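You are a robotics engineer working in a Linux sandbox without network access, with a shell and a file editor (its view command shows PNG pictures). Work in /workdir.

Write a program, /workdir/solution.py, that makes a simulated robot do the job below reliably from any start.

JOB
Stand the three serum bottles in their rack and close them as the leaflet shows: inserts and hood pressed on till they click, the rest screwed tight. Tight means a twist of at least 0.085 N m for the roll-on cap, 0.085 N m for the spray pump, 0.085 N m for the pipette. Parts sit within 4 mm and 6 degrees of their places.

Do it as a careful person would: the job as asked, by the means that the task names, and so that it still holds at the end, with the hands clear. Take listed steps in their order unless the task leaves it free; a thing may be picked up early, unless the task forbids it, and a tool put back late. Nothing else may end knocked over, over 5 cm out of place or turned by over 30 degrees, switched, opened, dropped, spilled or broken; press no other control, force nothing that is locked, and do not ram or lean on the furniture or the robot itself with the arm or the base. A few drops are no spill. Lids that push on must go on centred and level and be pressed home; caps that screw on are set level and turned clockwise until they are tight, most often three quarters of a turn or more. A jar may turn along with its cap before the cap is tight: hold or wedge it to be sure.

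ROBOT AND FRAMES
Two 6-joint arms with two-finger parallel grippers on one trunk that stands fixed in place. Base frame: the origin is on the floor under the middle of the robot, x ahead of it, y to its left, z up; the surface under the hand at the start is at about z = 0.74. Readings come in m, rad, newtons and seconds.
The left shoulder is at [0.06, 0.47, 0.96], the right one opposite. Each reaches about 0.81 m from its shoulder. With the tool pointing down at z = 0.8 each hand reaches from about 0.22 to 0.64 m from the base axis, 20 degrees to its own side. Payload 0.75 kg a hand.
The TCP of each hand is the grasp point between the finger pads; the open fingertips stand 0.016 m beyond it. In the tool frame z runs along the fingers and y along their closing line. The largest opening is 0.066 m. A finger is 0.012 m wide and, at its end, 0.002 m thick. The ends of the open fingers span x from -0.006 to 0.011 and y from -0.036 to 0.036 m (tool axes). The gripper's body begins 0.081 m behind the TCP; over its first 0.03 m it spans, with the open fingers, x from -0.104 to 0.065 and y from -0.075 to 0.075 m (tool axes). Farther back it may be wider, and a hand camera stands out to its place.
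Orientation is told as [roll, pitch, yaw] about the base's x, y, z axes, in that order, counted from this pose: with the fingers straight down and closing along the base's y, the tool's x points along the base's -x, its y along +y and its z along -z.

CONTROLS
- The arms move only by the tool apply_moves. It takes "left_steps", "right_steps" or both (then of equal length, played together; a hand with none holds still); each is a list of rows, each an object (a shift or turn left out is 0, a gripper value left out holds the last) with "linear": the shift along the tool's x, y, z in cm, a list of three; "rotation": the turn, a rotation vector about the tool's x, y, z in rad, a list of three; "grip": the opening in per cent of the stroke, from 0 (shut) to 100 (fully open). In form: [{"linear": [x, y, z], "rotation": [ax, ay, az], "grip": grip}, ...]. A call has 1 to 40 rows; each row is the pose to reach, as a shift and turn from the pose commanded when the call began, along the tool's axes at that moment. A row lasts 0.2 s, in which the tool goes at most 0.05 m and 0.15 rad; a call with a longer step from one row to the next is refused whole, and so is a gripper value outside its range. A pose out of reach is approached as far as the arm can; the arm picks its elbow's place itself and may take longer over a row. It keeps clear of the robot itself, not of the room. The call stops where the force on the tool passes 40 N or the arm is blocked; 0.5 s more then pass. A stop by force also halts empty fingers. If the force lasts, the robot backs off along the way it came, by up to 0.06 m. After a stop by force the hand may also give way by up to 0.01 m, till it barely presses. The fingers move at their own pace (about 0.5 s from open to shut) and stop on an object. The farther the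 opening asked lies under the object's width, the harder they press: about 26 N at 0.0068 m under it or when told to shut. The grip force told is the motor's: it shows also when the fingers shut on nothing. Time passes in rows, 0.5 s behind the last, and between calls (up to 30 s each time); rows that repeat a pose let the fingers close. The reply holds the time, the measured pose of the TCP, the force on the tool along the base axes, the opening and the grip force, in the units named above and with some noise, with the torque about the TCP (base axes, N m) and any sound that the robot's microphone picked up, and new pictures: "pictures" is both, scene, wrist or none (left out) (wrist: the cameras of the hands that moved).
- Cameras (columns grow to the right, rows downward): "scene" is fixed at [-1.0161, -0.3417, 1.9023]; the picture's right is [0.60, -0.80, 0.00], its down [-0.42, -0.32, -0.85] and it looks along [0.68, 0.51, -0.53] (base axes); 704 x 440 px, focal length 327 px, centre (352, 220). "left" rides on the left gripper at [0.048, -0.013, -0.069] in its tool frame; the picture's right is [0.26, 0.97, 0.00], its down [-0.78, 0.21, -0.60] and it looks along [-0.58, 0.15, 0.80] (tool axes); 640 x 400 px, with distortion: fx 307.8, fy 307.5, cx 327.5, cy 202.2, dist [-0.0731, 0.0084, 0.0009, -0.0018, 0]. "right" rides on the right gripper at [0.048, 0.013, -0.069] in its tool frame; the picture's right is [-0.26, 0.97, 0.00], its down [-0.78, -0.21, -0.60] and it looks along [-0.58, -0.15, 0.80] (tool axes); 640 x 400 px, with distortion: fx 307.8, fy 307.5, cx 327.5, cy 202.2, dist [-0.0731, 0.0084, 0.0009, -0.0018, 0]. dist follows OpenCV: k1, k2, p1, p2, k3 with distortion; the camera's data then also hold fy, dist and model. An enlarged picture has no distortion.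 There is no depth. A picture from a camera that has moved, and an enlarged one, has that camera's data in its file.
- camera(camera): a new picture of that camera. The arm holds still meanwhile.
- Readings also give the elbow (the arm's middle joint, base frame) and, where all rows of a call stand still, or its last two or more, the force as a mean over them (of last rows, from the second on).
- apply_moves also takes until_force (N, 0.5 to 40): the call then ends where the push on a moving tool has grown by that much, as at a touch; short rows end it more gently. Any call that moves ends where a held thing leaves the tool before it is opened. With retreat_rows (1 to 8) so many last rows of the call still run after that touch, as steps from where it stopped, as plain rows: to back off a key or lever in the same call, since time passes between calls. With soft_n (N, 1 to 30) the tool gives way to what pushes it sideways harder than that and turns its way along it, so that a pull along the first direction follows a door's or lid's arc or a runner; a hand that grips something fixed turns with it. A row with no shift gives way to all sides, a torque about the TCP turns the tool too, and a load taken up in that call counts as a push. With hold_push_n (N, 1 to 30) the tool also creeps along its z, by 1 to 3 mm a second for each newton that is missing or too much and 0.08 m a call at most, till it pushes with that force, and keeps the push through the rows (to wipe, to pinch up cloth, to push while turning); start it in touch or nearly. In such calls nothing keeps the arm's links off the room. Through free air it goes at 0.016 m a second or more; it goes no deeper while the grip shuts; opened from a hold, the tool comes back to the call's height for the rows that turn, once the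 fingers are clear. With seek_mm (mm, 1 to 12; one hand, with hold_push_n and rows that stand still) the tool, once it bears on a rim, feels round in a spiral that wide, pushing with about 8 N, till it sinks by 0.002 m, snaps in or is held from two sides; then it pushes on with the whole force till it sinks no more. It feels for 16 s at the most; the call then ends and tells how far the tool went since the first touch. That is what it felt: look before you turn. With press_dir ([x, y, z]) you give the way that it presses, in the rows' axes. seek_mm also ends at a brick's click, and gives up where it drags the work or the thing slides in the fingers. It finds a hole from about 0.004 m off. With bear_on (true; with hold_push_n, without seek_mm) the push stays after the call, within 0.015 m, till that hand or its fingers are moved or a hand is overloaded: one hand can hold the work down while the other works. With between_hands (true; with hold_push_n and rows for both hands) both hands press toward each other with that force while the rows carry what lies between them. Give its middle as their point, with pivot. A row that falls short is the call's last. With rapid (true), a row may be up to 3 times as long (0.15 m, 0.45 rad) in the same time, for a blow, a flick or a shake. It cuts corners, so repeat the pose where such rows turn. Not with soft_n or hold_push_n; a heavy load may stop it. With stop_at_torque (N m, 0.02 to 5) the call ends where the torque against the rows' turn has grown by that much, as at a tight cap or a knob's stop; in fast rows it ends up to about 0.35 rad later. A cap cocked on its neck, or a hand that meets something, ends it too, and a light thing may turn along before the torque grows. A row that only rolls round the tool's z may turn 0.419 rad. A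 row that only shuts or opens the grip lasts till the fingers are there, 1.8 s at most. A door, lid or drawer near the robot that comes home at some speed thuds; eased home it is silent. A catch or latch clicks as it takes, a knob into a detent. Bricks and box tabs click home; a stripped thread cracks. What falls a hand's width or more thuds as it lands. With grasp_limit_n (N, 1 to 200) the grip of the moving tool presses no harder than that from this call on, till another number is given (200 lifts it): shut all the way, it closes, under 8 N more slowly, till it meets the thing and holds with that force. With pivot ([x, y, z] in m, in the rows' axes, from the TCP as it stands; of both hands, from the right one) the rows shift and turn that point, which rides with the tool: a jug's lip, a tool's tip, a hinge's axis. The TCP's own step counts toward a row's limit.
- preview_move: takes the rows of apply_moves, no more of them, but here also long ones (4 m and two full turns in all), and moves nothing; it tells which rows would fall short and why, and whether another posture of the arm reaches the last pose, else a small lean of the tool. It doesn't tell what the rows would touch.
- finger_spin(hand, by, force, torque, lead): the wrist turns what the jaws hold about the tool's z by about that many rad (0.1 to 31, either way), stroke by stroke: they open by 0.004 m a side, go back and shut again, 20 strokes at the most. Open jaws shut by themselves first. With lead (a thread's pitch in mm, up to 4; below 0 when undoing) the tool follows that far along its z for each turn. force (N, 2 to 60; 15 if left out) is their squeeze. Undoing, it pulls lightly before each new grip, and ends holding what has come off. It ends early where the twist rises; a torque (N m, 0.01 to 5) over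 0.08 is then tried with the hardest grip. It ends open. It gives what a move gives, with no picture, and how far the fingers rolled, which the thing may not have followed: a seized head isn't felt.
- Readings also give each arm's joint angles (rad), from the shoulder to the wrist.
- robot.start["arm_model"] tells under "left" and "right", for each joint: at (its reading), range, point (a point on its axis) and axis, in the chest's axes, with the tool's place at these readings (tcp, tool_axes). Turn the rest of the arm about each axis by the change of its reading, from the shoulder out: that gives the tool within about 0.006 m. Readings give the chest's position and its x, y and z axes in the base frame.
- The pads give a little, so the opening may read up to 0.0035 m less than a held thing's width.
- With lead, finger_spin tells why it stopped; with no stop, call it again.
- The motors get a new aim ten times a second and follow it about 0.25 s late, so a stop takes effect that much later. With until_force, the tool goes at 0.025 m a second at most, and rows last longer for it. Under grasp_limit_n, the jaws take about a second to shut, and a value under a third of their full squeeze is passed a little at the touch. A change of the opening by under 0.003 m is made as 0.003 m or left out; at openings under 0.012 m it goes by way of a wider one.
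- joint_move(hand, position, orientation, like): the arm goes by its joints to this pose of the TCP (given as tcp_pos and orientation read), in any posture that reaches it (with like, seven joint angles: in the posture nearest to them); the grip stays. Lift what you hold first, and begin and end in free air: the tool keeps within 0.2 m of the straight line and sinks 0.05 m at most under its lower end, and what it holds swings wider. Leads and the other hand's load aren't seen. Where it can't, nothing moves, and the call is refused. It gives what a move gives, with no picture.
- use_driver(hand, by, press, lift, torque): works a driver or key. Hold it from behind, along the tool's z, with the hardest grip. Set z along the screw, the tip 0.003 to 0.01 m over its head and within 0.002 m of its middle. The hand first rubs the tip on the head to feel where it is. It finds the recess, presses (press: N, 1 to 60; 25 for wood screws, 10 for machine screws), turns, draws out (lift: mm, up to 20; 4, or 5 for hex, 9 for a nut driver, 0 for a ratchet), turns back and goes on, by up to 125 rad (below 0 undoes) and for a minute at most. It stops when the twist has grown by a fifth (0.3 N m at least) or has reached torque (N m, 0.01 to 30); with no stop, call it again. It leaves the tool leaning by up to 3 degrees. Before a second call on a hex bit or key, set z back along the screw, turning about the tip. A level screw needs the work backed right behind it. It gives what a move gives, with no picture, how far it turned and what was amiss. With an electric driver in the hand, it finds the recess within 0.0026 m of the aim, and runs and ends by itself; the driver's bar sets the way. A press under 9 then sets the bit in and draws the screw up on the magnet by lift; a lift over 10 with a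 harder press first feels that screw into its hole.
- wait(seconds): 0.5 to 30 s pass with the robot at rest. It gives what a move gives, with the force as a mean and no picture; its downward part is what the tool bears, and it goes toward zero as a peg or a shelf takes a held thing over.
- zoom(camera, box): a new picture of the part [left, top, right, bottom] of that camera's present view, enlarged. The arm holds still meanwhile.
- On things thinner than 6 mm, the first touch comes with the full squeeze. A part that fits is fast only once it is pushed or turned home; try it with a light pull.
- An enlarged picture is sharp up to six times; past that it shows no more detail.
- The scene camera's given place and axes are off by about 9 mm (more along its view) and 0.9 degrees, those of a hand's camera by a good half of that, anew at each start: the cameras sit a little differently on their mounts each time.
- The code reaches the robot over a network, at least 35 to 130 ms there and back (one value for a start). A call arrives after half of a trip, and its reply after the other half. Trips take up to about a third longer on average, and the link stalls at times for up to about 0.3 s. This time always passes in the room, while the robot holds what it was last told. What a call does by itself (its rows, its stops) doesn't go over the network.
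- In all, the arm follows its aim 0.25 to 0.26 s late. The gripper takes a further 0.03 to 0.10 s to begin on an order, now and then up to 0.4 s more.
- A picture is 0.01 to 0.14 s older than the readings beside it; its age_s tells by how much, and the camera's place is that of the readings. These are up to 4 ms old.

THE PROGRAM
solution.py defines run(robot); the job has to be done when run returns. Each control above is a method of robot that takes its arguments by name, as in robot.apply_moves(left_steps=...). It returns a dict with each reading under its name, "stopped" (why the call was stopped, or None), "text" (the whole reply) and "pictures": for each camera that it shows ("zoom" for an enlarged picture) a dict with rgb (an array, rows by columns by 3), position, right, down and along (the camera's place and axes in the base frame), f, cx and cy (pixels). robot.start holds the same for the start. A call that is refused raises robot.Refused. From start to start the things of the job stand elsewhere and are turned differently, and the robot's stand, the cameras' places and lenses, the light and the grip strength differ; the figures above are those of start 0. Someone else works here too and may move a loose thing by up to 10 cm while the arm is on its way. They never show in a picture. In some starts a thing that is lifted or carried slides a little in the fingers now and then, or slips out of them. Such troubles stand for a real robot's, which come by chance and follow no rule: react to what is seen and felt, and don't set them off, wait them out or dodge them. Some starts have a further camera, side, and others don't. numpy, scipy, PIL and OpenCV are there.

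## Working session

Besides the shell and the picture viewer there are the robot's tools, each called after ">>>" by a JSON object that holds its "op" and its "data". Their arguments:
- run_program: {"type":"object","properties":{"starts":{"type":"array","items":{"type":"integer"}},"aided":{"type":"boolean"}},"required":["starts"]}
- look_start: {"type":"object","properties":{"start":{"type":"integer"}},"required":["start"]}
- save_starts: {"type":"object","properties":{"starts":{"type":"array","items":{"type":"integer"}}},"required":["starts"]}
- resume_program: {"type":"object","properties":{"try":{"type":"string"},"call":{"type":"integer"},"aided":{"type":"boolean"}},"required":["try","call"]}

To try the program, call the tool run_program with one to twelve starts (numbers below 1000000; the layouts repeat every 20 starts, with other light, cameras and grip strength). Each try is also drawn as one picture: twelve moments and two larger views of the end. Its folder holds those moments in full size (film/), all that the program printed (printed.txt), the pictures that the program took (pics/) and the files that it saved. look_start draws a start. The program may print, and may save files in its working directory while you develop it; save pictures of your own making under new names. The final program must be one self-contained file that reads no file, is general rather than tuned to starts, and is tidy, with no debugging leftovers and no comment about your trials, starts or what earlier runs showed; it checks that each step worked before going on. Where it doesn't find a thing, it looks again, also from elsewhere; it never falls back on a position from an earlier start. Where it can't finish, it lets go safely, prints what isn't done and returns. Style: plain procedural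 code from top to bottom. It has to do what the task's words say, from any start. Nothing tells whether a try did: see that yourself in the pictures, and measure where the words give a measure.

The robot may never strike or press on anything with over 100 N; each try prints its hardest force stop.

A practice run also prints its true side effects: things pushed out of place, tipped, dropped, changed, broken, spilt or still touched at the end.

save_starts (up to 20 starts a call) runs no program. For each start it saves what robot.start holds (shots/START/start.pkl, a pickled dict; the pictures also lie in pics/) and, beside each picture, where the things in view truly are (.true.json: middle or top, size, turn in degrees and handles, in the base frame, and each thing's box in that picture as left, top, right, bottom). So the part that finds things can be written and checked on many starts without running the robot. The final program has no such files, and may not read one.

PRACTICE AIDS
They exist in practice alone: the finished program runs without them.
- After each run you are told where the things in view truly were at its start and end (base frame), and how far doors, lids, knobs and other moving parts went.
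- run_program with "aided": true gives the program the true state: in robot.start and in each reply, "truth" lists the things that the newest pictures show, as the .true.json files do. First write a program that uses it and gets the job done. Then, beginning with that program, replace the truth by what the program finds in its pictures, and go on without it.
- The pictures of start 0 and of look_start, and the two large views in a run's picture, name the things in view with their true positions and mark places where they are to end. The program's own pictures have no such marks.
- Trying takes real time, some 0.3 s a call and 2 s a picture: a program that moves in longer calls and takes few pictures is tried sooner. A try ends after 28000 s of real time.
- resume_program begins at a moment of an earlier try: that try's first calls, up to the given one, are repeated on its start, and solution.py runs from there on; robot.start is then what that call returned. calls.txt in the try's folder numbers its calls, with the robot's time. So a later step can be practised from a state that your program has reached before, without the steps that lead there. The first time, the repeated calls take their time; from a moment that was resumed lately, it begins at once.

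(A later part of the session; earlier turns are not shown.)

```bash
cd /workdir && cat src/c_motion.py src/d_calibrate.py
```

```text
# -------------------------------------------------------- what is in the way

MAP_CORNER, MAP_STEP, MAP_SIZE = np.array([0.0, -0.9]), 0.003, (330, 600)
MAP_LEVELS = np.arange(0.004, 0.3, 0.008)
MAP_CELLS = np.dstack(np.meshgrid(np.arange(MAP_SIZE[0]), np.arange(MAP_SIZE[1]))) * MAP_STEP + MAP_CORNER


def disc(radius):
    size = 2 * int(round(radius / MAP_STEP)) + 1
    return cv2.getStructuringElement(cv2.MORPH_ELLIPSE, (size, size))


def carve(picture):
    """Marks as empty all the space through which this picture shows bare table."""
    labels = colours(picture)
    light = cv2.GaussianBlur(tints(picture)[..., 2], (0, 0), 1.0)
    slope = np.hypot(*np.gradient(light))
    table = (labels == TABLE) & (slope < 0.012 + 2.5 * np.median(slope[labels == TABLE][::7]))
    table = cv2.morphologyEx(table.astype(np.uint8), cv2.MORPH_OPEN, cv2.getStructuringElement(cv2.MORPH_ELLIPSE, (9, 9)))
    _, patches, sizes, _ = cv2.connectedComponentsWithStats(table)
    table = cv2.erode(table * (sizes[patches, cv2.CC_STAT_AREA] > 1500), np.ones((3, 3), np.uint8))
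    for empty, level in zip(WORLD['empty'], MAP_LEVELS):
        empty |= from_above(picture, table, np.r_[MAP_CORNER, WORLD['table'] + level], MAP_STEP, MAP_SIZE, 0)


def carved_heights():
    """How high things may stand at each cell; what hides the table's far side is taken to lean back."""
    empty = WORLD['empty']
    clear = np.minimum.reduce([empty[k:len(empty) - 3 + k] for k in range(4)]) > 0
    heights = np.where(clear.any(axis=0), MAP_LEVELS[clear.argmax(axis=0)], MAP_LEVELS[-1])
    heights[heights == MAP_LEVELS[0]] = 0
    heights = cv2.morphologyEx(heights, cv2.MORPH_OPEN, np.ones((3, 3), np.uint8))
    bare = cv2.morphologyEx(empty[0], cv2.MORPH_OPEN, disc(0.006))
    _, patches, sizes, _ = cv2.connectedComponentsWithStats(bare)
    bare = (bare > 0) & (sizes[patches, cv2.CC_STAT_AREA] > 1000)
    table = cv2.fillConvexPoly(np.zeros_like(empty[0]), cv2.convexHull(cv2.findNonZero(bare.astype(np.uint8))), 1)
    WORLD['top'] = cv2.erode(table, disc(0.003))
    columns = np.arange(MAP_SIZE[0])
    begun = np.maximum.accumulate(WORLD['top'], axis=1) > 0
    last_bare = np.maximum.accumulate(np.where(bare | ~begun, columns, 0), axis=1)
    leaning = np.where(begun, np.maximum(0.065, 0.015 + 1.7 * MAP_STEP * (columns - last_bare)), 0)
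    beside = cv2.dilate(table.max(axis=1, keepdims=True), np.ones((41, 1), np.uint8)) == 0
    at_robot = MAP_CELLS[..., 0] < 0.15
    return np.where(beside | at_robot, MAP_LEVELS[-1], np.minimum(heights, leaning)).astype(np.float32)


def solid_points(shape, spacing=2.5 * MM):
    """Points all over a thing's surface, in its own frame."""
    mesh = shape['mesh']
    mesh = np.concatenate([mesh[:1] * [0, 0, 1], mesh, mesh[-1:] * [0, 0, 1]])
    rings = np.array([a + (b - a) * u for a, b in zip(mesh, mesh[1:])
                      for u in np.linspace(0, 1, 2 + int(np.linalg.norm(b - a, axis=1).max() / spacing))])
    sides = np.roll(rings, 1, axis=1) - rings
    shares = np.linspace(0, 1, 2 + int(np.linalg.norm(sides, axis=2).max() / spacing))
    points = (rings + sides * shares[:, None, None, None]).reshape(-1, 3)
    return points[np.unique(np.round(points / spacing), axis=0, return_index=True)[1]]


SOLIDS = {name: solid_points(shape) for name, shape in SHAPES.items()}


def cells_of(points):
    index = np.clip((points[..., :2] - MAP_CORNER) / MAP_STEP + 0.5, 0, np.array(MAP_SIZE) - 1).astype(int)
    return index[..., 1], index[..., 0]


def heights_of(names):
    heights = np.zeros(MAP_SIZE[::-1], np.float32)
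    for name in names:
        points = carry(THINGS[name], SOLIDS[name])
        np.maximum.at(heights, cells_of(points), points[:, 2] - WORLD['table'])
    return cv2.morphologyEx(heights, cv2.MORPH_CLOSE, np.ones((3, 3), np.uint8))


def obstacles(leave_out=(), margin=0.003):
    """Height maps, grown by the margin for the fingers and by more for the gripper's body."""
    heights = np.maximum(WORLD['heights'], heights_of(name for name in THINGS if name not in leave_out))
    heights = np.where(heights > 0, heights + margin, 0).astype(np.float32)
    return cv2.dilate(heights, disc(margin)), cv2.dilate(heights, disc(margin + 0.006)) + 0.002


def body_points():
    """Points on the gripper's rail, its cameras and the wrist, in the tool frame."""
    outlines = [(75, [(-17, -76), (17, -76), (17, -98), (-17, -98)]),
                (24, [(17, -84), (44, -80), (56, -69), (67, -80), (54, -92), (17, -132), (-76, -138), (-106, -121),
                      (-101, -95), (-60, -108), (-37, -86)]),
                (40, [(-40, -132), (40, -132), (40, -225), (-40, -225)])]
    points = []
    for half, outline in outlines:
        for a, b in zip(np.array(outline), np.roll(outline, 1, axis=0)):
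            points += [(x, y, z) for x, z in np.linspace(a, b, 1 + int(np.linalg.norm(b - a) / 15), endpoint=False)
                       for y in np.linspace(-half, half, 2 + half // 8)]
    return np.array(points) * MM


BODY = body_points()


def finger_points(width):
    points = []
    for z in np.r_[16:-20:-4, -20:-82:-7] * MM:
        low, high, thick = (np.interp(z, FINGER[:, 0], FINGER[:, k]) for k in (1, 2, 3))
        points += [(x, side * (width / 2 + y), z) for side in (-1, 1)
                   for x in np.linspace(low, high, 5) for y in (0, thick / 2, thick)]
    return np.array(points)


def headroom(poses, maps, fingers, body=BODY):
    """How far the gripper stays above the maps at each tool pose; below zero it touches."""
    poses = np.asarray(poses)
    rooms = []
    for heights, points in zip(maps, (fingers, body)):
        placed = points @ poses[:, :3, :3].transpose(0, 2, 1) + poses[:, None, :3, 3]
        rooms.append((placed[..., 2] - WORLD['table'] - heights[cells_of(placed)]).min(axis=1))
    return np.minimum(*rooms)


def hand_points(hand):
    """The fingers and what they hold, in the tool frame."""
    arm = ARM[hand]
    points = finger_points(arm['width'])
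    return np.vstack([points, carry(arm['grip'], SOLIDS[arm['held']][::3])]) if arm['held'] else points


# ------------------------------------------------------------ getting about

CRUISE = 0.08   # the height at which the hand crosses the table, in case a thing has been moved


def comfortable(hand, q, spare=0.0):
    """Whether the joints are in range, the elbow and the wrist well bent, and the trunk well clear."""
    if q is None or not in_range(q) or q[2] < 0.5 + spare or not 0.28 + spare / 2 < q[4] < JOINT_HIGH[4] - spare / 2:
        return False
    wrist = chain(hand, q)[1]
    return wrist[0] > 0.15 and np.hypot(*wrist[:2]) > 0.24 + 0.2 * spare


def reach(hand, pose, spare=0.0):
    """The joint readings for this true tool pose, with the wrist bent down, or None."""
    options = postures(hand, pose)
    q = options[0] - ARM[hand]['offset'] if options else None
    return q if comfortable(hand, q, spare) else None


def raised(hand, q, height):
    """Joint readings that bring the tool up by this much, drawing it in as far as need be."""
    pose = true_tool(hand, q)
    inward = unit((ARM[hand]['shoulder'] - chain(hand, q)[1]) * [1, 1, 0])
    for draw in (0, 0.02, 0.05, 0.1):
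        higher = reach(hand, shifted(pose, UP * height + inward * draw))
        if higher is not None:
            return higher
    return None


def travel(hand, goal, margin=0.012, pace=1.0):
    """Takes the arm to these joint readings by the lowest way that is clear."""
    start, points = ARM[hand]['q'], hand_points(hand)
    wide, tight = obstacles(margin=margin), obstacles(margin=0)
    rises = sorted(((a, b) for a in (0, 0.03, 0.07, 0.12, 0.2) for b in (0, 0.03, 0.07, 0.12, 0.2)), key=sum)
    best = (np.inf, None)
    for first, last in rises:
        stops = [start] + [raised(hand, q, rise) for q, rise in ((start, first), (goal, last)) if rise] + [goal]
        if any(q is None for q in stops):
            continue
        poses = np.array([true_tool(hand, a + (b - a) * u) for a, b in zip(stops, stops[1:])
                          for u in np.linspace(0, 1, 4 + int(np.abs(b - a).max() / 0.025))])
        moves = [np.linalg.norm(poses[:, :3, 3] - end[:3, 3], axis=1)
                 + 0.1 * np.linalg.norm(poses[:, :3, :3] - end[:3, :3], axis=(1, 2)) for end in poses[[0, -1]]]
        away = np.minimum(*moves)
        room = headroom(poses, tight, points)
        wanted = np.minimum(min(room[0], room[-1]) + 0.3 * away - 0.002, margin)
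        lack = max((wanted - room).max(), -headroom(poses, wide, points)[away > 0.05].min(initial=1))
        between = np.minimum(*(np.linalg.norm(poses[:, :2, 3] - end[:2, 3], axis=1) for end in poses[[0, -1]])) > 0.04
        if (poses[between, 2, :3] @ points.T + poses[between, 2, 3:]).min(initial=9) < WORLD['table'] + CRUISE:
            lack = max(lack, 0.001)
        best = min(best, (lack, stops), key=lambda option: option[0])
        if lack <= 0:
            break
    if best[0] > 0.006:
        raise Trouble('there is no clear way for the %s arm' % hand)
    path = [q for a, b in zip(best[1], best[1][1:]) for q in joint_path(hand, a, b, pace)]
    reply = follow(hand, path)
    if reply['stopped']:
        raise Trouble('the %s arm was stopped on its way: %s' % (hand, reply['stopped']))


def parked(hand):
    return postures(hand, frame(TOOL_DOWN, ARM[hand]['shoulder'] + [0.27, 0.04 * SIDE[hand], 0.13]))[0]


def take_turn(hand):
    """Parks the other arm, so that this one has the table to itself."""
    other = HANDS[1 - HANDS.index(hand)]
    if np.abs(ARM[other]['q'] - parked(other)).max() > 0.1:
        travel(other, parked(other))


def look(hand):
    reply = play(hand, [ARM[hand]['command']], pictures='wrist')
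    return develop(hand, reply['pictures'][hand])


def viewpoints(hand, target, distances, margin, lean=0.7, count=500):
    """Clear joint readings from which the hand's camera sees the target above its fingers."""
    chance, mount = WORLD['chance'], ARM[hand]['mount']
    outward = heading(target - ARM[hand]['shoulder'])
    found = []
    for _ in range(count):
        way = chance.uniform(0, 2 * np.pi)
        tilt = lean * np.sqrt(chance.uniform()) * np.array([np.cos(way), np.sin(way), 0])
        turn = rot(tilt) @ rot_z(outward + chance.uniform(-2.4, 2.4)) @ TOOL_DOWN
        ray = unit(np.array([0.06 * -SIDE[hand], -0.3, 1]))
        place = target - turn @ carry(mount, ray * chance.uniform(*distances))
        q = reach(hand, frame(turn, place), 0.1)
        if q is not None and abs(q[3]) < 1.3 and (turn @ mount[:3, :3] @ ray)[2] < -np.cos(lean + 0.1):
            found.append(q)
    if not found:
        return []
    rooms = headroom([true_tool(hand, q) for q in found], obstacles(margin=margin), hand_points(hand))
    return [q for q, room in zip(found, rooms) if room > margin]


def most_varied(hand, options, count, features):
    """So many of these joint readings, as unlike as can be, in a short order to visit them."""
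    if not options:
        return []
    features = np.array([features(q) for q in options])
    chosen = [int(np.argmin([np.abs(q - ARM[hand]['q']).sum() for q in options]))]
    while len(chosen) < min(count, len(options)):
        chosen.append(int(np.linalg.norm(features[:, None] - features[chosen], axis=2).min(axis=1).argmax()))
    left, tour = [options[k] for k in chosen], [ARM[hand]['q']]
    while left:
        tour.append(left.pop(int(np.argmin([np.abs(q - tour[-1]).sum() for q in left]))))
    return tour[1:]


def pictures_of(hand, target, distances, count, margin=0.015, lean=0.7):
    """Pictures of a place from several sides."""
    options = viewpoints(hand, target, distances, margin, lean)
    pictures = []
    for q in most_varied(hand, options, count, lambda q: unit(true_camera(hand, q)[:3, 3] - target)):
        travel(hand, q)
        pictures.append(look(hand))
    return pictures


def enlarge(picture, place, radius):
    """An enlarged picture of a place that this picture, the hand's latest, shows."""
    point = carry(inverse(camera_of(picture)), place)
    size = np.array(picture['image'].shape[1::-1])
    half = np.clip(radius * picture['lens'][0, 0] / point[2] / size[1], 1 / 10, 1 / 2) * size
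    middle = np.clip(project(picture, point), half, size - half)
    reply = call('zoom', camera=picture['hand'], box=[int(v) for v in (*(middle - half), *(middle + half))])
    return develop(picture['hand'], reply['pictures']['zoom'])


# ------------------------------------------------------------- calibration

def finger_marks(picture, reach):
    """Where the fingers' edges are seen: model points, their pixels and the edges' normals."""
    points, runs = finger_edges(picture['width'])
    to_camera = inverse(ARM[picture['hand']]['mount'])
    pixels, normals = edge_normals(picture, carry(to_camera, points), runs @ to_camera[:3, :3].T)
    dark = np.percentile(value_at(picture['image'], np.argwhere(finger_mask(picture) == 2)[::20, ::-1]), 70)
    capped = dict(picture, image=np.minimum(picture['image'], np.uint16(dark + 500))) if reach > 4 else picture
    misses, strengths = nearest_edges(*edges_along(capped, pixels, normals, reach))
    good = (strengths > 0.1) & (pixels > 8).all(axis=1) & (pixels < np.array(picture['image'].shape[1::-1]) - 9).all(axis=1)
    return points[good], (pixels + normals * misses[:, None])[good], normals[good]


def fit_arms(sights, reach):
    """Fits the joints' offsets, the cameras' mounts and the rack's place to all that was seen.

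    A sight is a picture and the rack's pose in its camera's frame. Gives each sight's miss.
    """
    marks = {hand: [(picture, *finger_marks(picture, reach)) for picture, _ in sights if picture['hand'] == hand][-8:]
             for hand in HANDS}
    centre = frame(place=(0, 0, RACK_HEIGHT))

    def unpack(x):
        for k, hand in enumerate(HANDS):
            ARM[hand]['offset'] = x[12 * k:12 * k + 6]
            ARM[hand]['mount'] = nudged(drawn_mount(hand), x[12 * k + 6:12 * k + 12])
        THINGS['rack'] = frame(rot_z(x[27]), x[24:27])
        WORLD['table'] = x[26]

    def rack_misses():
        return np.array([gap(camera_of(picture) @ seen @ centre, THINGS['rack'] @ centre) for picture, seen in sights])

    def residuals(x):
        unpack(x)
        priors = x[:24] / np.tile([0.035, 0.008, 0.008, 0.06, 0.03, 0.05] + [0.004] * 3 + [0.006] * 3, 2)
        parts = [(rack_misses() / ([0.0005] * 3 + [0.004] * 3)).ravel(), priors, [(x[26] - 0.74) / 0.004]]
        for hand in HANDS:
            to_camera = inverse(ARM[hand]['mount'])
            for picture, points, pixels, normals in marks[hand]:
                misses = np.sum((project(picture, carry(to_camera, points)) - pixels) * normals, axis=1)
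                parts.append(misses / (0.5 * reach + 1))
        return np.concatenate(parts)

    x = np.concatenate([np.r_[ARM[hand]['offset'], gap(ARM[hand]['mount'], drawn_mount(hand))] for hand in HANDS]
                       + [THINGS['rack'][:3, 3], [heading(THINGS['rack'][:3, 0])]])
    unpack(least_squares(residuals, x, x_scale=0.01, loss='soft_l1', max_nfev=12).x)
    return np.linalg.norm(rack_misses()[:, :3], axis=1)


def first_look():
    """Pictures from high above; they give the table's colour, a rough map and the rack."""
    pictures = []
    for hand in HANDS:
        take_turn(hand)
        own = []
        for x, y in ((0.5, 0.05), (0.36, -0.05), (0.38, 0.2), (0.52, 0.2), (0.5, 0.38), (0.36, 0.42)):
            own += pictures_of(hand, np.array([x, -SIDE[hand] * y, WORLD['table']]), (0.41, 0.45), 1, lean=0.45)
        learn_table_colour(hand, own)
        pictures += own
    for picture in pictures:
        carve(picture)
    WORLD['heights'] = np.maximum(cv2.dilate(carved_heights(), disc(0.03)), 0.12)
    return pictures


def calibrate(pictures):
    """Measures the rack from many postures of each arm, and gives all pictures taken."""
    spotted = [spot_rack(picture) for picture in pictures]
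    THINGS['rack'], share = max(spotted, key=lambda found: found[1])
    if share < 0.6:
        del THINGS['rack']
        raise Trouble('the rack was not found')
    sights = []
    for hand in HANDS[::-1]:
        take_turn(hand)
        target = THINGS['rack'][:3, 3] + UP * RACK_HEIGHT
        options = viewpoints(hand, target, (0.24, 0.42), 0.015, 0.85, 2500)
        for q in most_varied(hand, options, 14, lambda q: q * [3, 2, 2, 1.5, 1.5, 0.8]):
            travel(hand, q)
            pictures.append(look(hand))
            pose, share = spot_rack(pictures[-1], THINGS['rack'])
            if share > 0.7:
                sights.append((pictures[-1], inverse(camera_of(pictures[-1])) @ pose))
        if sum(picture['hand'] == hand for picture, _ in sights) < 5:
            raise Trouble('the %s camera did not see the rack well' % hand)
    for reach in (30, 20, 10, 4, 2):
        misses = fit_arms(sights, reach)
    if np.percentile(misses, 75) > 2.5 * MM:
        raise Trouble('the views of the rack do not agree')
    for hand in HANDS:
        ARM[hand]['finger_margin'] = 0.015
    return pictures
```

```bash
cd /workdir && cat src/e_find.py src/f_handle.py
```

```text
# ---------------------------------------------------------- finding things

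HUE_OF = {'lemon': YELLOW, 'rose': PINK, 'turmeric': BROWN, 'roller': PALE, 'wiper': BLUE, 'cap': YELLOW,
          'pump': PALE, 'hood': PINK, 'pipette': BLACK}
VOTE_CORNER, VOTE_STEP, VOTE_SIZE = np.array([0.2, -0.7]), 0.002, (280, 520)
VOTE_LEVELS = np.array([5, 11, 18, 30, 46, 64]) * MM
LYING, INVERTED = rot_y(np.pi / 2), rot_y(np.pi)


def resting(name, turn, x, y):
    """A thing's pose when it rests on the table, turned so, with its middle over this place."""
    lowest = (SHAPES[name]['mesh'] @ turn[2]).min()
    return frame(turn, np.r_[(x, y) - (turn @ SHAPES[name]['middle'])[:2], WORLD['table'] - lowest])


def middle_of(name, pose=None):
    return carry(THINGS[name] if pose is None else pose, SHAPES[name]['middle'])


def is_lying(pose):
    return abs(pose[2, 2]) < 0.7


def colour_votes(pictures):
    """For each level and colour, the share of the pictures that show that colour at each cell."""
    counts = np.zeros((len(VOTE_LEVELS), UNSEEN + 1, *VOTE_SIZE[::-1]), np.uint8)
    for picture in pictures:
        labels = colours(picture)
        for count, level in zip(counts, VOTE_LEVELS):
            view = from_above(picture, labels, np.r_[VOTE_CORNER, WORLD['table'] + level], VOTE_STEP, VOTE_SIZE, UNSEEN)
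            count += view == np.arange(UNSEEN + 1, dtype=np.uint8)[:, None, None]
    return counts[:, :UNSEEN] / np.maximum(len(pictures) - counts[:, UNSEEN:], 2).astype(np.float32)


def likely_poses(name, votes, upset):
    """Resting poses at which the thing's colour fills its shape and ends at its outline."""
    shape = SHAPES[name]
    turns = [rot_z(a) for a in np.radians(np.arange(0, 90, 10) if name in BOTTLES else [0]) if name not in ('pump', 'pipette')]
    if name not in (*BOTTLES, 'wiper', 'hood') or upset:
        turns += [rot_z(a) @ LYING for a in np.radians(np.arange(0, 360, 12))]
    span = np.arange(-30, 31) * VOTE_STEP
    grid = np.dstack([*np.meshgrid(span, span), np.zeros((61, 61))])
    own = votes[:, HUE_OF[name]]
    filled = own + np.minimum(votes[:, PALE], 2 * own) if name in BOTTLES else own
    covered = np.clip(1 - 3 * votes[:, TABLE], 0, 1)
    found = []
    for turn in turns:
        back = inverse(resting(name, turn, 0, 0))
        points = carry(back, grid + UP * (WORLD['table'] + VOTE_LEVELS)[:, None, None, None])
        depth = np.where(points[..., 2] < shape['glass'], -1, depth_in(shape, points))
        inside, around = depth > 0, (depth < -3 * MM) & (depth > -9 * MM)
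        score = sum(cv2.filter2D(full, -1, (a / inside.sum() - 0.5 * b / around.sum()).astype(np.float32))
                    - cv2.filter2D(solid, -1, (0.7 * b / around.sum()).astype(np.float32))
                    for full, solid, a, b in zip(filled, covered, inside, around) if b.any())
        for _ in range(3):
            row, column = np.unravel_index(score.argmax(), score.shape)
            found.append((score[row, column], resting(name, turn, *(VOTE_CORNER + np.array([column, row]) * VOTE_STEP))))
            score[max(row - 12, 0):row + 13, max(column - 12, 0):column + 13] = -1
    distinct = []
    for score, pose in sorted(found, key=lambda option: -option[0]):
        if score > 0.15 and all(np.linalg.norm(middle_of(name, pose) - middle_of(name, other)) > 0.015
                                or angle(pose[:3, 2], other[:3, 2]) > 0.9 for _, other in distinct):
            distinct.append((score, pose))
    return [(score, pose) for score, pose in distinct[:8] if score > distinct[0][0] - 0.25]


def colour_match(name, pose, picture):
    """The share of the thing that shows in its colour, or None if the picture doesn't show its place."""
    shape = SHAPES[name]
    points = SOLIDS[name][SOLIDS[name][:, 2] > shape['glass']][::5]
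    points = carry(inverse(camera_of(picture)) @ pose, shape['middle'] + (points - shape['middle']) * 0.8)
    pixels = project(picture, points)
    shows = in_view(picture, points, pixels)
    if shows.mean() < 0.75:
        return None
    labels = value_at(colours(picture), pixels[shows])
    own = np.mean(labels == HUE_OF[name])
    return own + min(own, np.mean(labels == PALE)) * (name in BOTTLES)


def others(*names):
    return [(SHAPES[name], pose) for name, pose in THINGS.items() if name not in names]


def resting_spread(name, pose):
    """How far the pose of a resting thing may be off, along and about its own axes."""
    if is_lying(pose):
        return np.array([0.0015, 0.004, 0.004, 0.25, 0.01, 0])
    return np.array([0.004, 0.004, 0.0015, 0, 0, 0.15 * (name in BOTTLES)])


def fit_resting(name, pose, pictures):
    """Refines the pose of a thing that rests on the table; gives it and the share of edges met."""
    shape = SHAPES[name]
    return fit_pose([(picture, camera_of(picture)) for picture in pictures], lambda eye: shape_edges(shape, eye),
                    pose, resting_spread(name, pose), shape['middle'], bold=(7, 4), screens=others(name))


def reversed_pose(name, pose):
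    """The pose with the thing's ends changed over."""
    return resting(name, rot_z(np.pi) @ pose[:3, :3] if is_lying(pose) else pose[:3, :3] @ INVERTED, *middle_of(name, pose)[:2])


def poses_around(name, pose):
    """Further poses to start a fit from."""
    if is_lying(pose):
        return [shifted(way, way[:3, 2] * along) for way in (pose, reversed_pose(name, pose))
                for along in np.array([-0.3, -0.15, 0, 0.15]) * SHAPES[name]['height']]
    if name in BOTTLES:
        return [pose @ frame(rot_z(turn)) for turn in np.radians([-36, -18, 18, 36])]
    return [reversed_pose(name, pose)]


def find(name, pictures, votes, upset=False):
    """The thing's pose as these pictures show it, or None."""
    candidates = []
    for score, pose in likely_poses(name, votes, upset):
        merits = [(colour_match(name, pose, picture) or 0) / np.linalg.norm(camera_of(picture)[:3, 3] - pose[:3, 3])
                  for picture in pictures]
        chosen = [pictures[k] for k in np.argsort(merits)[::-1][:5] if merits[k] > 0]
        if len(chosen) > 1 and all(np.linalg.norm(middle_of(name, pose) - middle_of(other)) > 0.012
                                   for other in THINGS if other != name):
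            candidates.append((score, pose, chosen))
    best = (0, None)
    for thorough in (False, True):
        for score, rough, chosen in candidates[:5 if thorough else None]:
            for start in poses_around(name, rough) if thorough else [rough]:
                pose, share = fit_resting(name, start, chosen)
                if share > 0.52 and score / 2 + share > best[0]:
                    best = (score / 2 + share, pose)
        if best[0] > 0.9:
            break
    return best[1] if best[0] > 0.74 else None


def update_map(pictures):
    """Carves the map with these pictures, and takes the job's own things out of it."""
    for picture in pictures:
        carve(picture)
    WORLD['empty'] |= cv2.dilate((heights_of(THINGS) > 0).astype(np.uint8), disc(0.009))
    WORLD['heights'] = carved_heights()


def inspect(hand, name, count=3):
    """Measures a resting thing from near by; tells whether it was still there."""
    place, shape = middle_of(name), SHAPES[name]
    wide, near = [], []
    for q in most_varied(hand, viewpoints(hand, place, (0.15, 0.22), 0.015, 0.85), count,
                         lambda q: unit(true_camera(hand, q)[:3, 3] - place)):
        travel(hand, q)
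        wide.append(look(hand))
        near.append(enlarge(wide[-1], place, shape['height'] * 0.6 + 0.012))
    options = [THINGS[name]] + [reversed_pose(name, THINGS[name])] * (name in ('cap', 'roller', 'hood', 'wiper'))
    pose, share = max((fit_resting(name, option, near) for option in options), key=lambda found: found[1])
    match = max((colour_match(name, pose, picture) or 0 for picture in wide), default=0)
    note('inspect', name, share, match, pose)
    if share > 0.5 and match > 0.25:
        THINGS[name] = pose
    return share > 0.5 and match > 0.25


SURVEY = [np.array([x, y]) for y in (-0.58, -0.44, -0.3, -0.16, -0.02, 0.1, 0.24) for x in (0.35, 0.53, 0.66)]


def nearer_hand(place):
    return 'left' if place[1] > 0.03 else 'right'


def survey(spots):
    """Pictures of these spots on the table, each from two sides."""
    pictures = []
    for spot in spots:
        take_turn(nearer_hand(spot))
        pictures += pictures_of(nearer_hand(spot), np.r_[spot, WORLD['table'] + 0.01], (0.25, 0.3), 2, 0.03, 0.55)
    return pictures


def forget(name):
    WORLD['last_seen'][name] = middle_of(name)[:2]
    del THINGS[name]


def locate(name):
    """Measures where a loose thing is now; if it has gone, looks for it in widening circles."""
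    pictures, left = [], SURVEY
    for radius in (0, 0.14, 0.26, 2):
        if name not in THINGS and radius:
            last = WORLD['last_seen'].get(name, np.array([0.45, -0.15]))
            pictures += survey([spot for spot in left if np.linalg.norm(spot - last) < radius])
            left = [spot for spot in left if np.linalg.norm(spot - last) >= radius]
            pose = find(name, pictures, colour_votes(pictures), upset=True)
            if pose is not None:
                THINGS[name] = pose
                update_map(pictures)
        if name in THINGS:
            take_turn(nearer_hand(middle_of(name)))
            if inspect(nearer_hand(middle_of(name)), name):
                return
            forget(name)
    raise Trouble('the %s was not found' % name)


def take_stock():
    """Calibrates the arms, maps the table and finds the things of the job."""
    for hand in HANDS:
        anchor(hand)
    pictures = calibrate(first_look())
    WORLD['empty'][:] = 0
    update_map(pictures)
    closer = survey([spot for spot in SURVEY if -0.5 < spot[1] < 0.2 and spot[0] < 0.6])
    votes = colour_votes(pictures + closer)
    for name in HUE_OF:
        pose = find(name, pictures + closer, votes)
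        if pose is not None:
            THINGS[name] = pose
    update_map(closer)


# ------------------------------------------------------------ fine movement

def slide(hand, goal, step=0.008, **options):
    """Moves the tool in a straight line to a true pose."""
    path = line_path(hand, ARM[hand]['q'], goal, step)
    if path is None:
        raise Trouble('the %s arm cannot reach there in a straight line' % hand)
    stopped = follow(hand, path, **options)['stopped']
    if stopped:
        raise Trouble('the %s arm was stopped: %s' % (hand, stopped))


def settle(hand, goal, point=(0, 0, 0), within=0.6 * MM, tries=10):
    """Edges the tool to a true pose, until this point of it is as near as asked."""
    for attempt in range(tries):
        tool = true_tool(hand)
        miss = np.linalg.norm((carry(goal, point) - carry(tool, point)) * [1, 1, 0.4])
        if miss < within * (1 + attempt / tries) and np.linalg.norm(gap(goal, tool)[3:]) < 0.02:
            return
        slide(hand, goal)


def lower(hand, goal, most):
    """Lets the tool straight down to a true pose, or till it bears with this force; gives the height left."""
    push = 0
    while True:
        left = true_tool(hand)[2, 3] - goal[2, 3]
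        if left < 0.7 * MM or push > most:
            return left
        slide(hand, shifted(goal, UP * max(left - 0.004, -MM)), push=push)
        push = push + 1.5 if true_tool(hand)[2, 3] - goal[2, 3] > left - 0.7 * MM else max(push - 1.5, 0)


def relax(hand):
    """Stops pushing."""
    follow(hand, [ARM[hand]['q']], push=0)


# ------------------------------------------------------------ taking hold

# How each thing is held (mm): the height of the grasp on its axis, how far the fingertips reach past
# that point, and the thing's width there.
HOLDS = {'lemon': (49, 14, 32), 'rose': (49, 14, 32), 'turmeric': (49, 14, 32), 'roller': (13.5, 6, 17.3),
         'wiper': (11, 3.2, 17.7), 'cap': (21, 11, 25), 'pump': (56, 8, 25.1), 'hood': (17, 11, 23.2),
         'pipette': (57.5, 8, 24.9)}
FINGER_ROOM = 0.006
PAD_DEPTH = 0.007
APPROACH = 0.045


def grasp(name, tilt, roll=None):
    """The tool's pose in a thing's frame, tilted from its axis with the camera's side toward its top.

    With roll the grasp is shallow enough to take the thing lying, with the hand rolled so far about it.
    """
    height, past, width = np.array(HOLDS[name]) * MM
    past = min(past, PAD_DEPTH / max(abs(np.sin(tilt)), 0.1))
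    if roll is not None:
        spare = width / 2 - 1.6 * MM - (width / 2 + FINGER_ROOM + FINGER[-1, 3]) * np.sin(roll)
        past = min(past, (spare / np.cos(roll) - 5.4 * MM * abs(np.cos(tilt))) / abs(np.sin(tilt)))
    turn = rot_y(tilt) @ TOOL_DOWN
    return frame(turn, UP * height - turn @ [3 * MM, 0, 0.016 - past]) if past > 2.2 * MM else None


def grasps(name, pose, steepest=180):
    """The grasps that suit a thing which rests in this pose, each with a mark against a shallow one."""
    if is_lying(pose):
        tilts = (45, 50, 55, 60, 65, 72, 80, 90, 100, 107, 114, 121, 128, 135)
        rolls = (0,) if name in BOTTLES else (0, 0.15, 0.3)
    else:
        tilts, rolls = (0, 9, 17, 24, 31, 38, 45) if pose[2, 2] > 0 else (135,), (None,)
    found = [(2 * (roll or 0), grasp(name, np.radians(tilt), roll)) for roll in rolls
             for tilt in sorted({s * t for t in tilts for s in (1, -1) if t <= steepest})]
    return [(mark, hold) for mark, hold in found if hold is not None]


def opening_for(name):
    return HOLDS[name][2] * MM + 2 * FINGER_ROOM


def backed_off(pose, distance):
    return shifted(pose, -pose[:3, 2] * distance)


def strain(hand, q):
    """How awkward a posture is."""
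    tool = true_tool(hand, q)
    return (angle(tool[:3, 2], -UP) + 0.3 * abs(q[3]) + 0.15 * abs(q[5])
            + 2 * max(0.9 - q[2], 0) + 2 * max(0.55 - q[4], 0))


def best_stance(hand, name, pose, hold, maps, lift):
    """The best way to hold a thing at this pose, so that the hand can leave backward and upward.

    Gives its strain and the thing's pose, spun about its axis to suit; or infinity and None.
    """
    spins = np.arange(0, 2 * np.pi, np.pi / 2 if name in BOTTLES else np.pi / 12)
    level = 0
    if is_lying(pose):
        pose = pose @ frame(rot_z(heading(-pose[2])))
        level = max(resting(name, pose[:3, :3], 0, 0)[2, 3] - pose[2, 3], 0)
        spins = np.add.outer((0, np.pi), (0,) if name in BOTTLES else (0, 0.15, -0.15, 0.3, -0.3)).ravel()
    fingers, found = finger_points(opening_for(name)), []
    for spin in spins:
        spun = pose @ frame(rot_z(spin))
        q = reach(hand, spun @ hold, 0.06) if (spun @ hold)[2, 2] < -0.35 else None
        if q is not None:
            found.append((strain(hand, q) + abs((spun @ hold)[2, 1]), spun))
    best = (np.inf, None)
    for cost, spun in sorted(found, key=lambda option: option[0]):
        tool = shifted(spun @ hold, UP * level)
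        ways = [tool, backed_off(tool, 0.02), backed_off(tool, APPROACH), shifted(tool, UP * lift)]
        if cost < best[0] and all(reach(hand, way, 0.03) is not None for way in ways[2:]):
            rooms = [headroom(ways, heights, fingers).min() for heights in maps]
            if rooms[0] > 0 and cost + 0.4 * (rooms[1] < 0) < best[0]:
                best = (cost + 0.4 * (rooms[1] < 0), spun)
    return best


def maps_without(*names):
    """The obstacles but for these things, with the least margin and with a generous one."""
    return obstacles(names, 0.003), obstacles(names, 0.009)


def held_things():
    return [(SHAPES[arm['held']], true_tool(hand) @ arm['grip']) for hand, arm in ARM.items() if arm['held']]


def measure_held(hand, picture):
    """Measures how the held thing sits in the fingers, where it may have slid or tipped."""
    arm = ARM[hand]
    name = arm['held']
    shape, centre = SHAPES[name], UP * HOLDS[name][0] * MM
    near = enlarge(picture, middle_of(name, true_tool(hand) @ arm['grip']), (shape['height'] - shape['glass']) / 2 + 0.01)
    trials = [(near, (), 0), (near, (4, 2), 0)] + [(picture, (8, 4, 2), tip) for tip in (0, 0.25, -0.25, 0.5, -0.5)]
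    best = (None, 0.4)
    for view, bold, tip in trials:
        grip = arm['grip'] @ frame(rot_y(tip), centre - rot_y(tip) @ centre)
        for seen, rounds in ((view, bold), (near, ())):
            grip, share = fit_pose([(seen, arm['mount'])], lambda eye: shape_edges(shape, eye), grip,
                                   [0.004, 0.0005, 0.004, 0.012, 0.12, 0.012], centre,
                                   bold=rounds, close=(1.4, 0.8, 0.5, 0.35), slack=0)
        if share > best[1] + 0.02:
            best = (grip, share)
        if best[1] > 0.8:
            break
    note('held', name, arm['width'] * 1000, best[1], best[0] is not None and gap(best[0] @ frame(place=centre), arm['grip'] @ frame(place=centre))[[0, 1, 2, 4]] * 1000)
    if best[0] is None:
        raise Trouble('the %s cannot be made out in the fingers' % name)
    arm['grip'] = best[0]


def pick(hand, name, hold):
    """Takes a resting thing with this grasp, and lifts it."""
    arm, shape = ARM[hand], SHAPES[name]
    take_turn(hand)
    _, pose = best_stance(hand, name, THINGS[name], hold, maps_without(name), 0.03)
    if pose is None:
        raise Trouble('the %s cannot be reached' % name)
    set_fingers(hand, opening_for(name))
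    travel(hand, reach(hand, backed_off(pose @ hold, APPROACH)))
    for distance in (0.024, 0.004):
        picture = look(hand)
        pose, share = fit_pose([(picture, camera_of(picture))], lambda eye: shape_edges(shape, eye), pose,
                               resting_spread(name, pose) / 2, shape['middle'], bold=(3,), screens=others(name))
        note('approach', name, share, pose)
        if share < 0.45:
            raise Trouble('the %s is no longer where it was' % name)
        slide(hand, backed_off(pose @ hold, distance))
    settle(hand, pose @ hold, within=0.9 * MM)
    set_fingers(hand, 0, grasp_limit_n=200)
    if abs(arm['width'] + MM - HOLDS[name][2] * MM) > 3 * MM:
        set_fingers(hand, opening_for(name))
        raise Trouble('the fingers missed the %s' % name)
    forget(name)
    arm.update(held=name, held_width=arm['width'], grip=inverse(true_tool(hand)) @ pose, upright=pose[2, 2] > 0.7)
    arm['grip'][1, 3] -= carry(arm['grip'], UP * HOLDS[name][0] * MM)[1]
    slide(hand, shifted(pose @ hold, UP * 0.03))
    measure_held(hand, look(hand))


def let_go(hand):
    """Opens the fingers and draws them back."""
    arm = ARM[hand]
    name, arm['held'] = arm['held'], None
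    tool = true_tool(hand)
    relax(hand)
    set_fingers(hand, opening_for(name))
    slide(hand, backed_off(tool, APPROACH))
```

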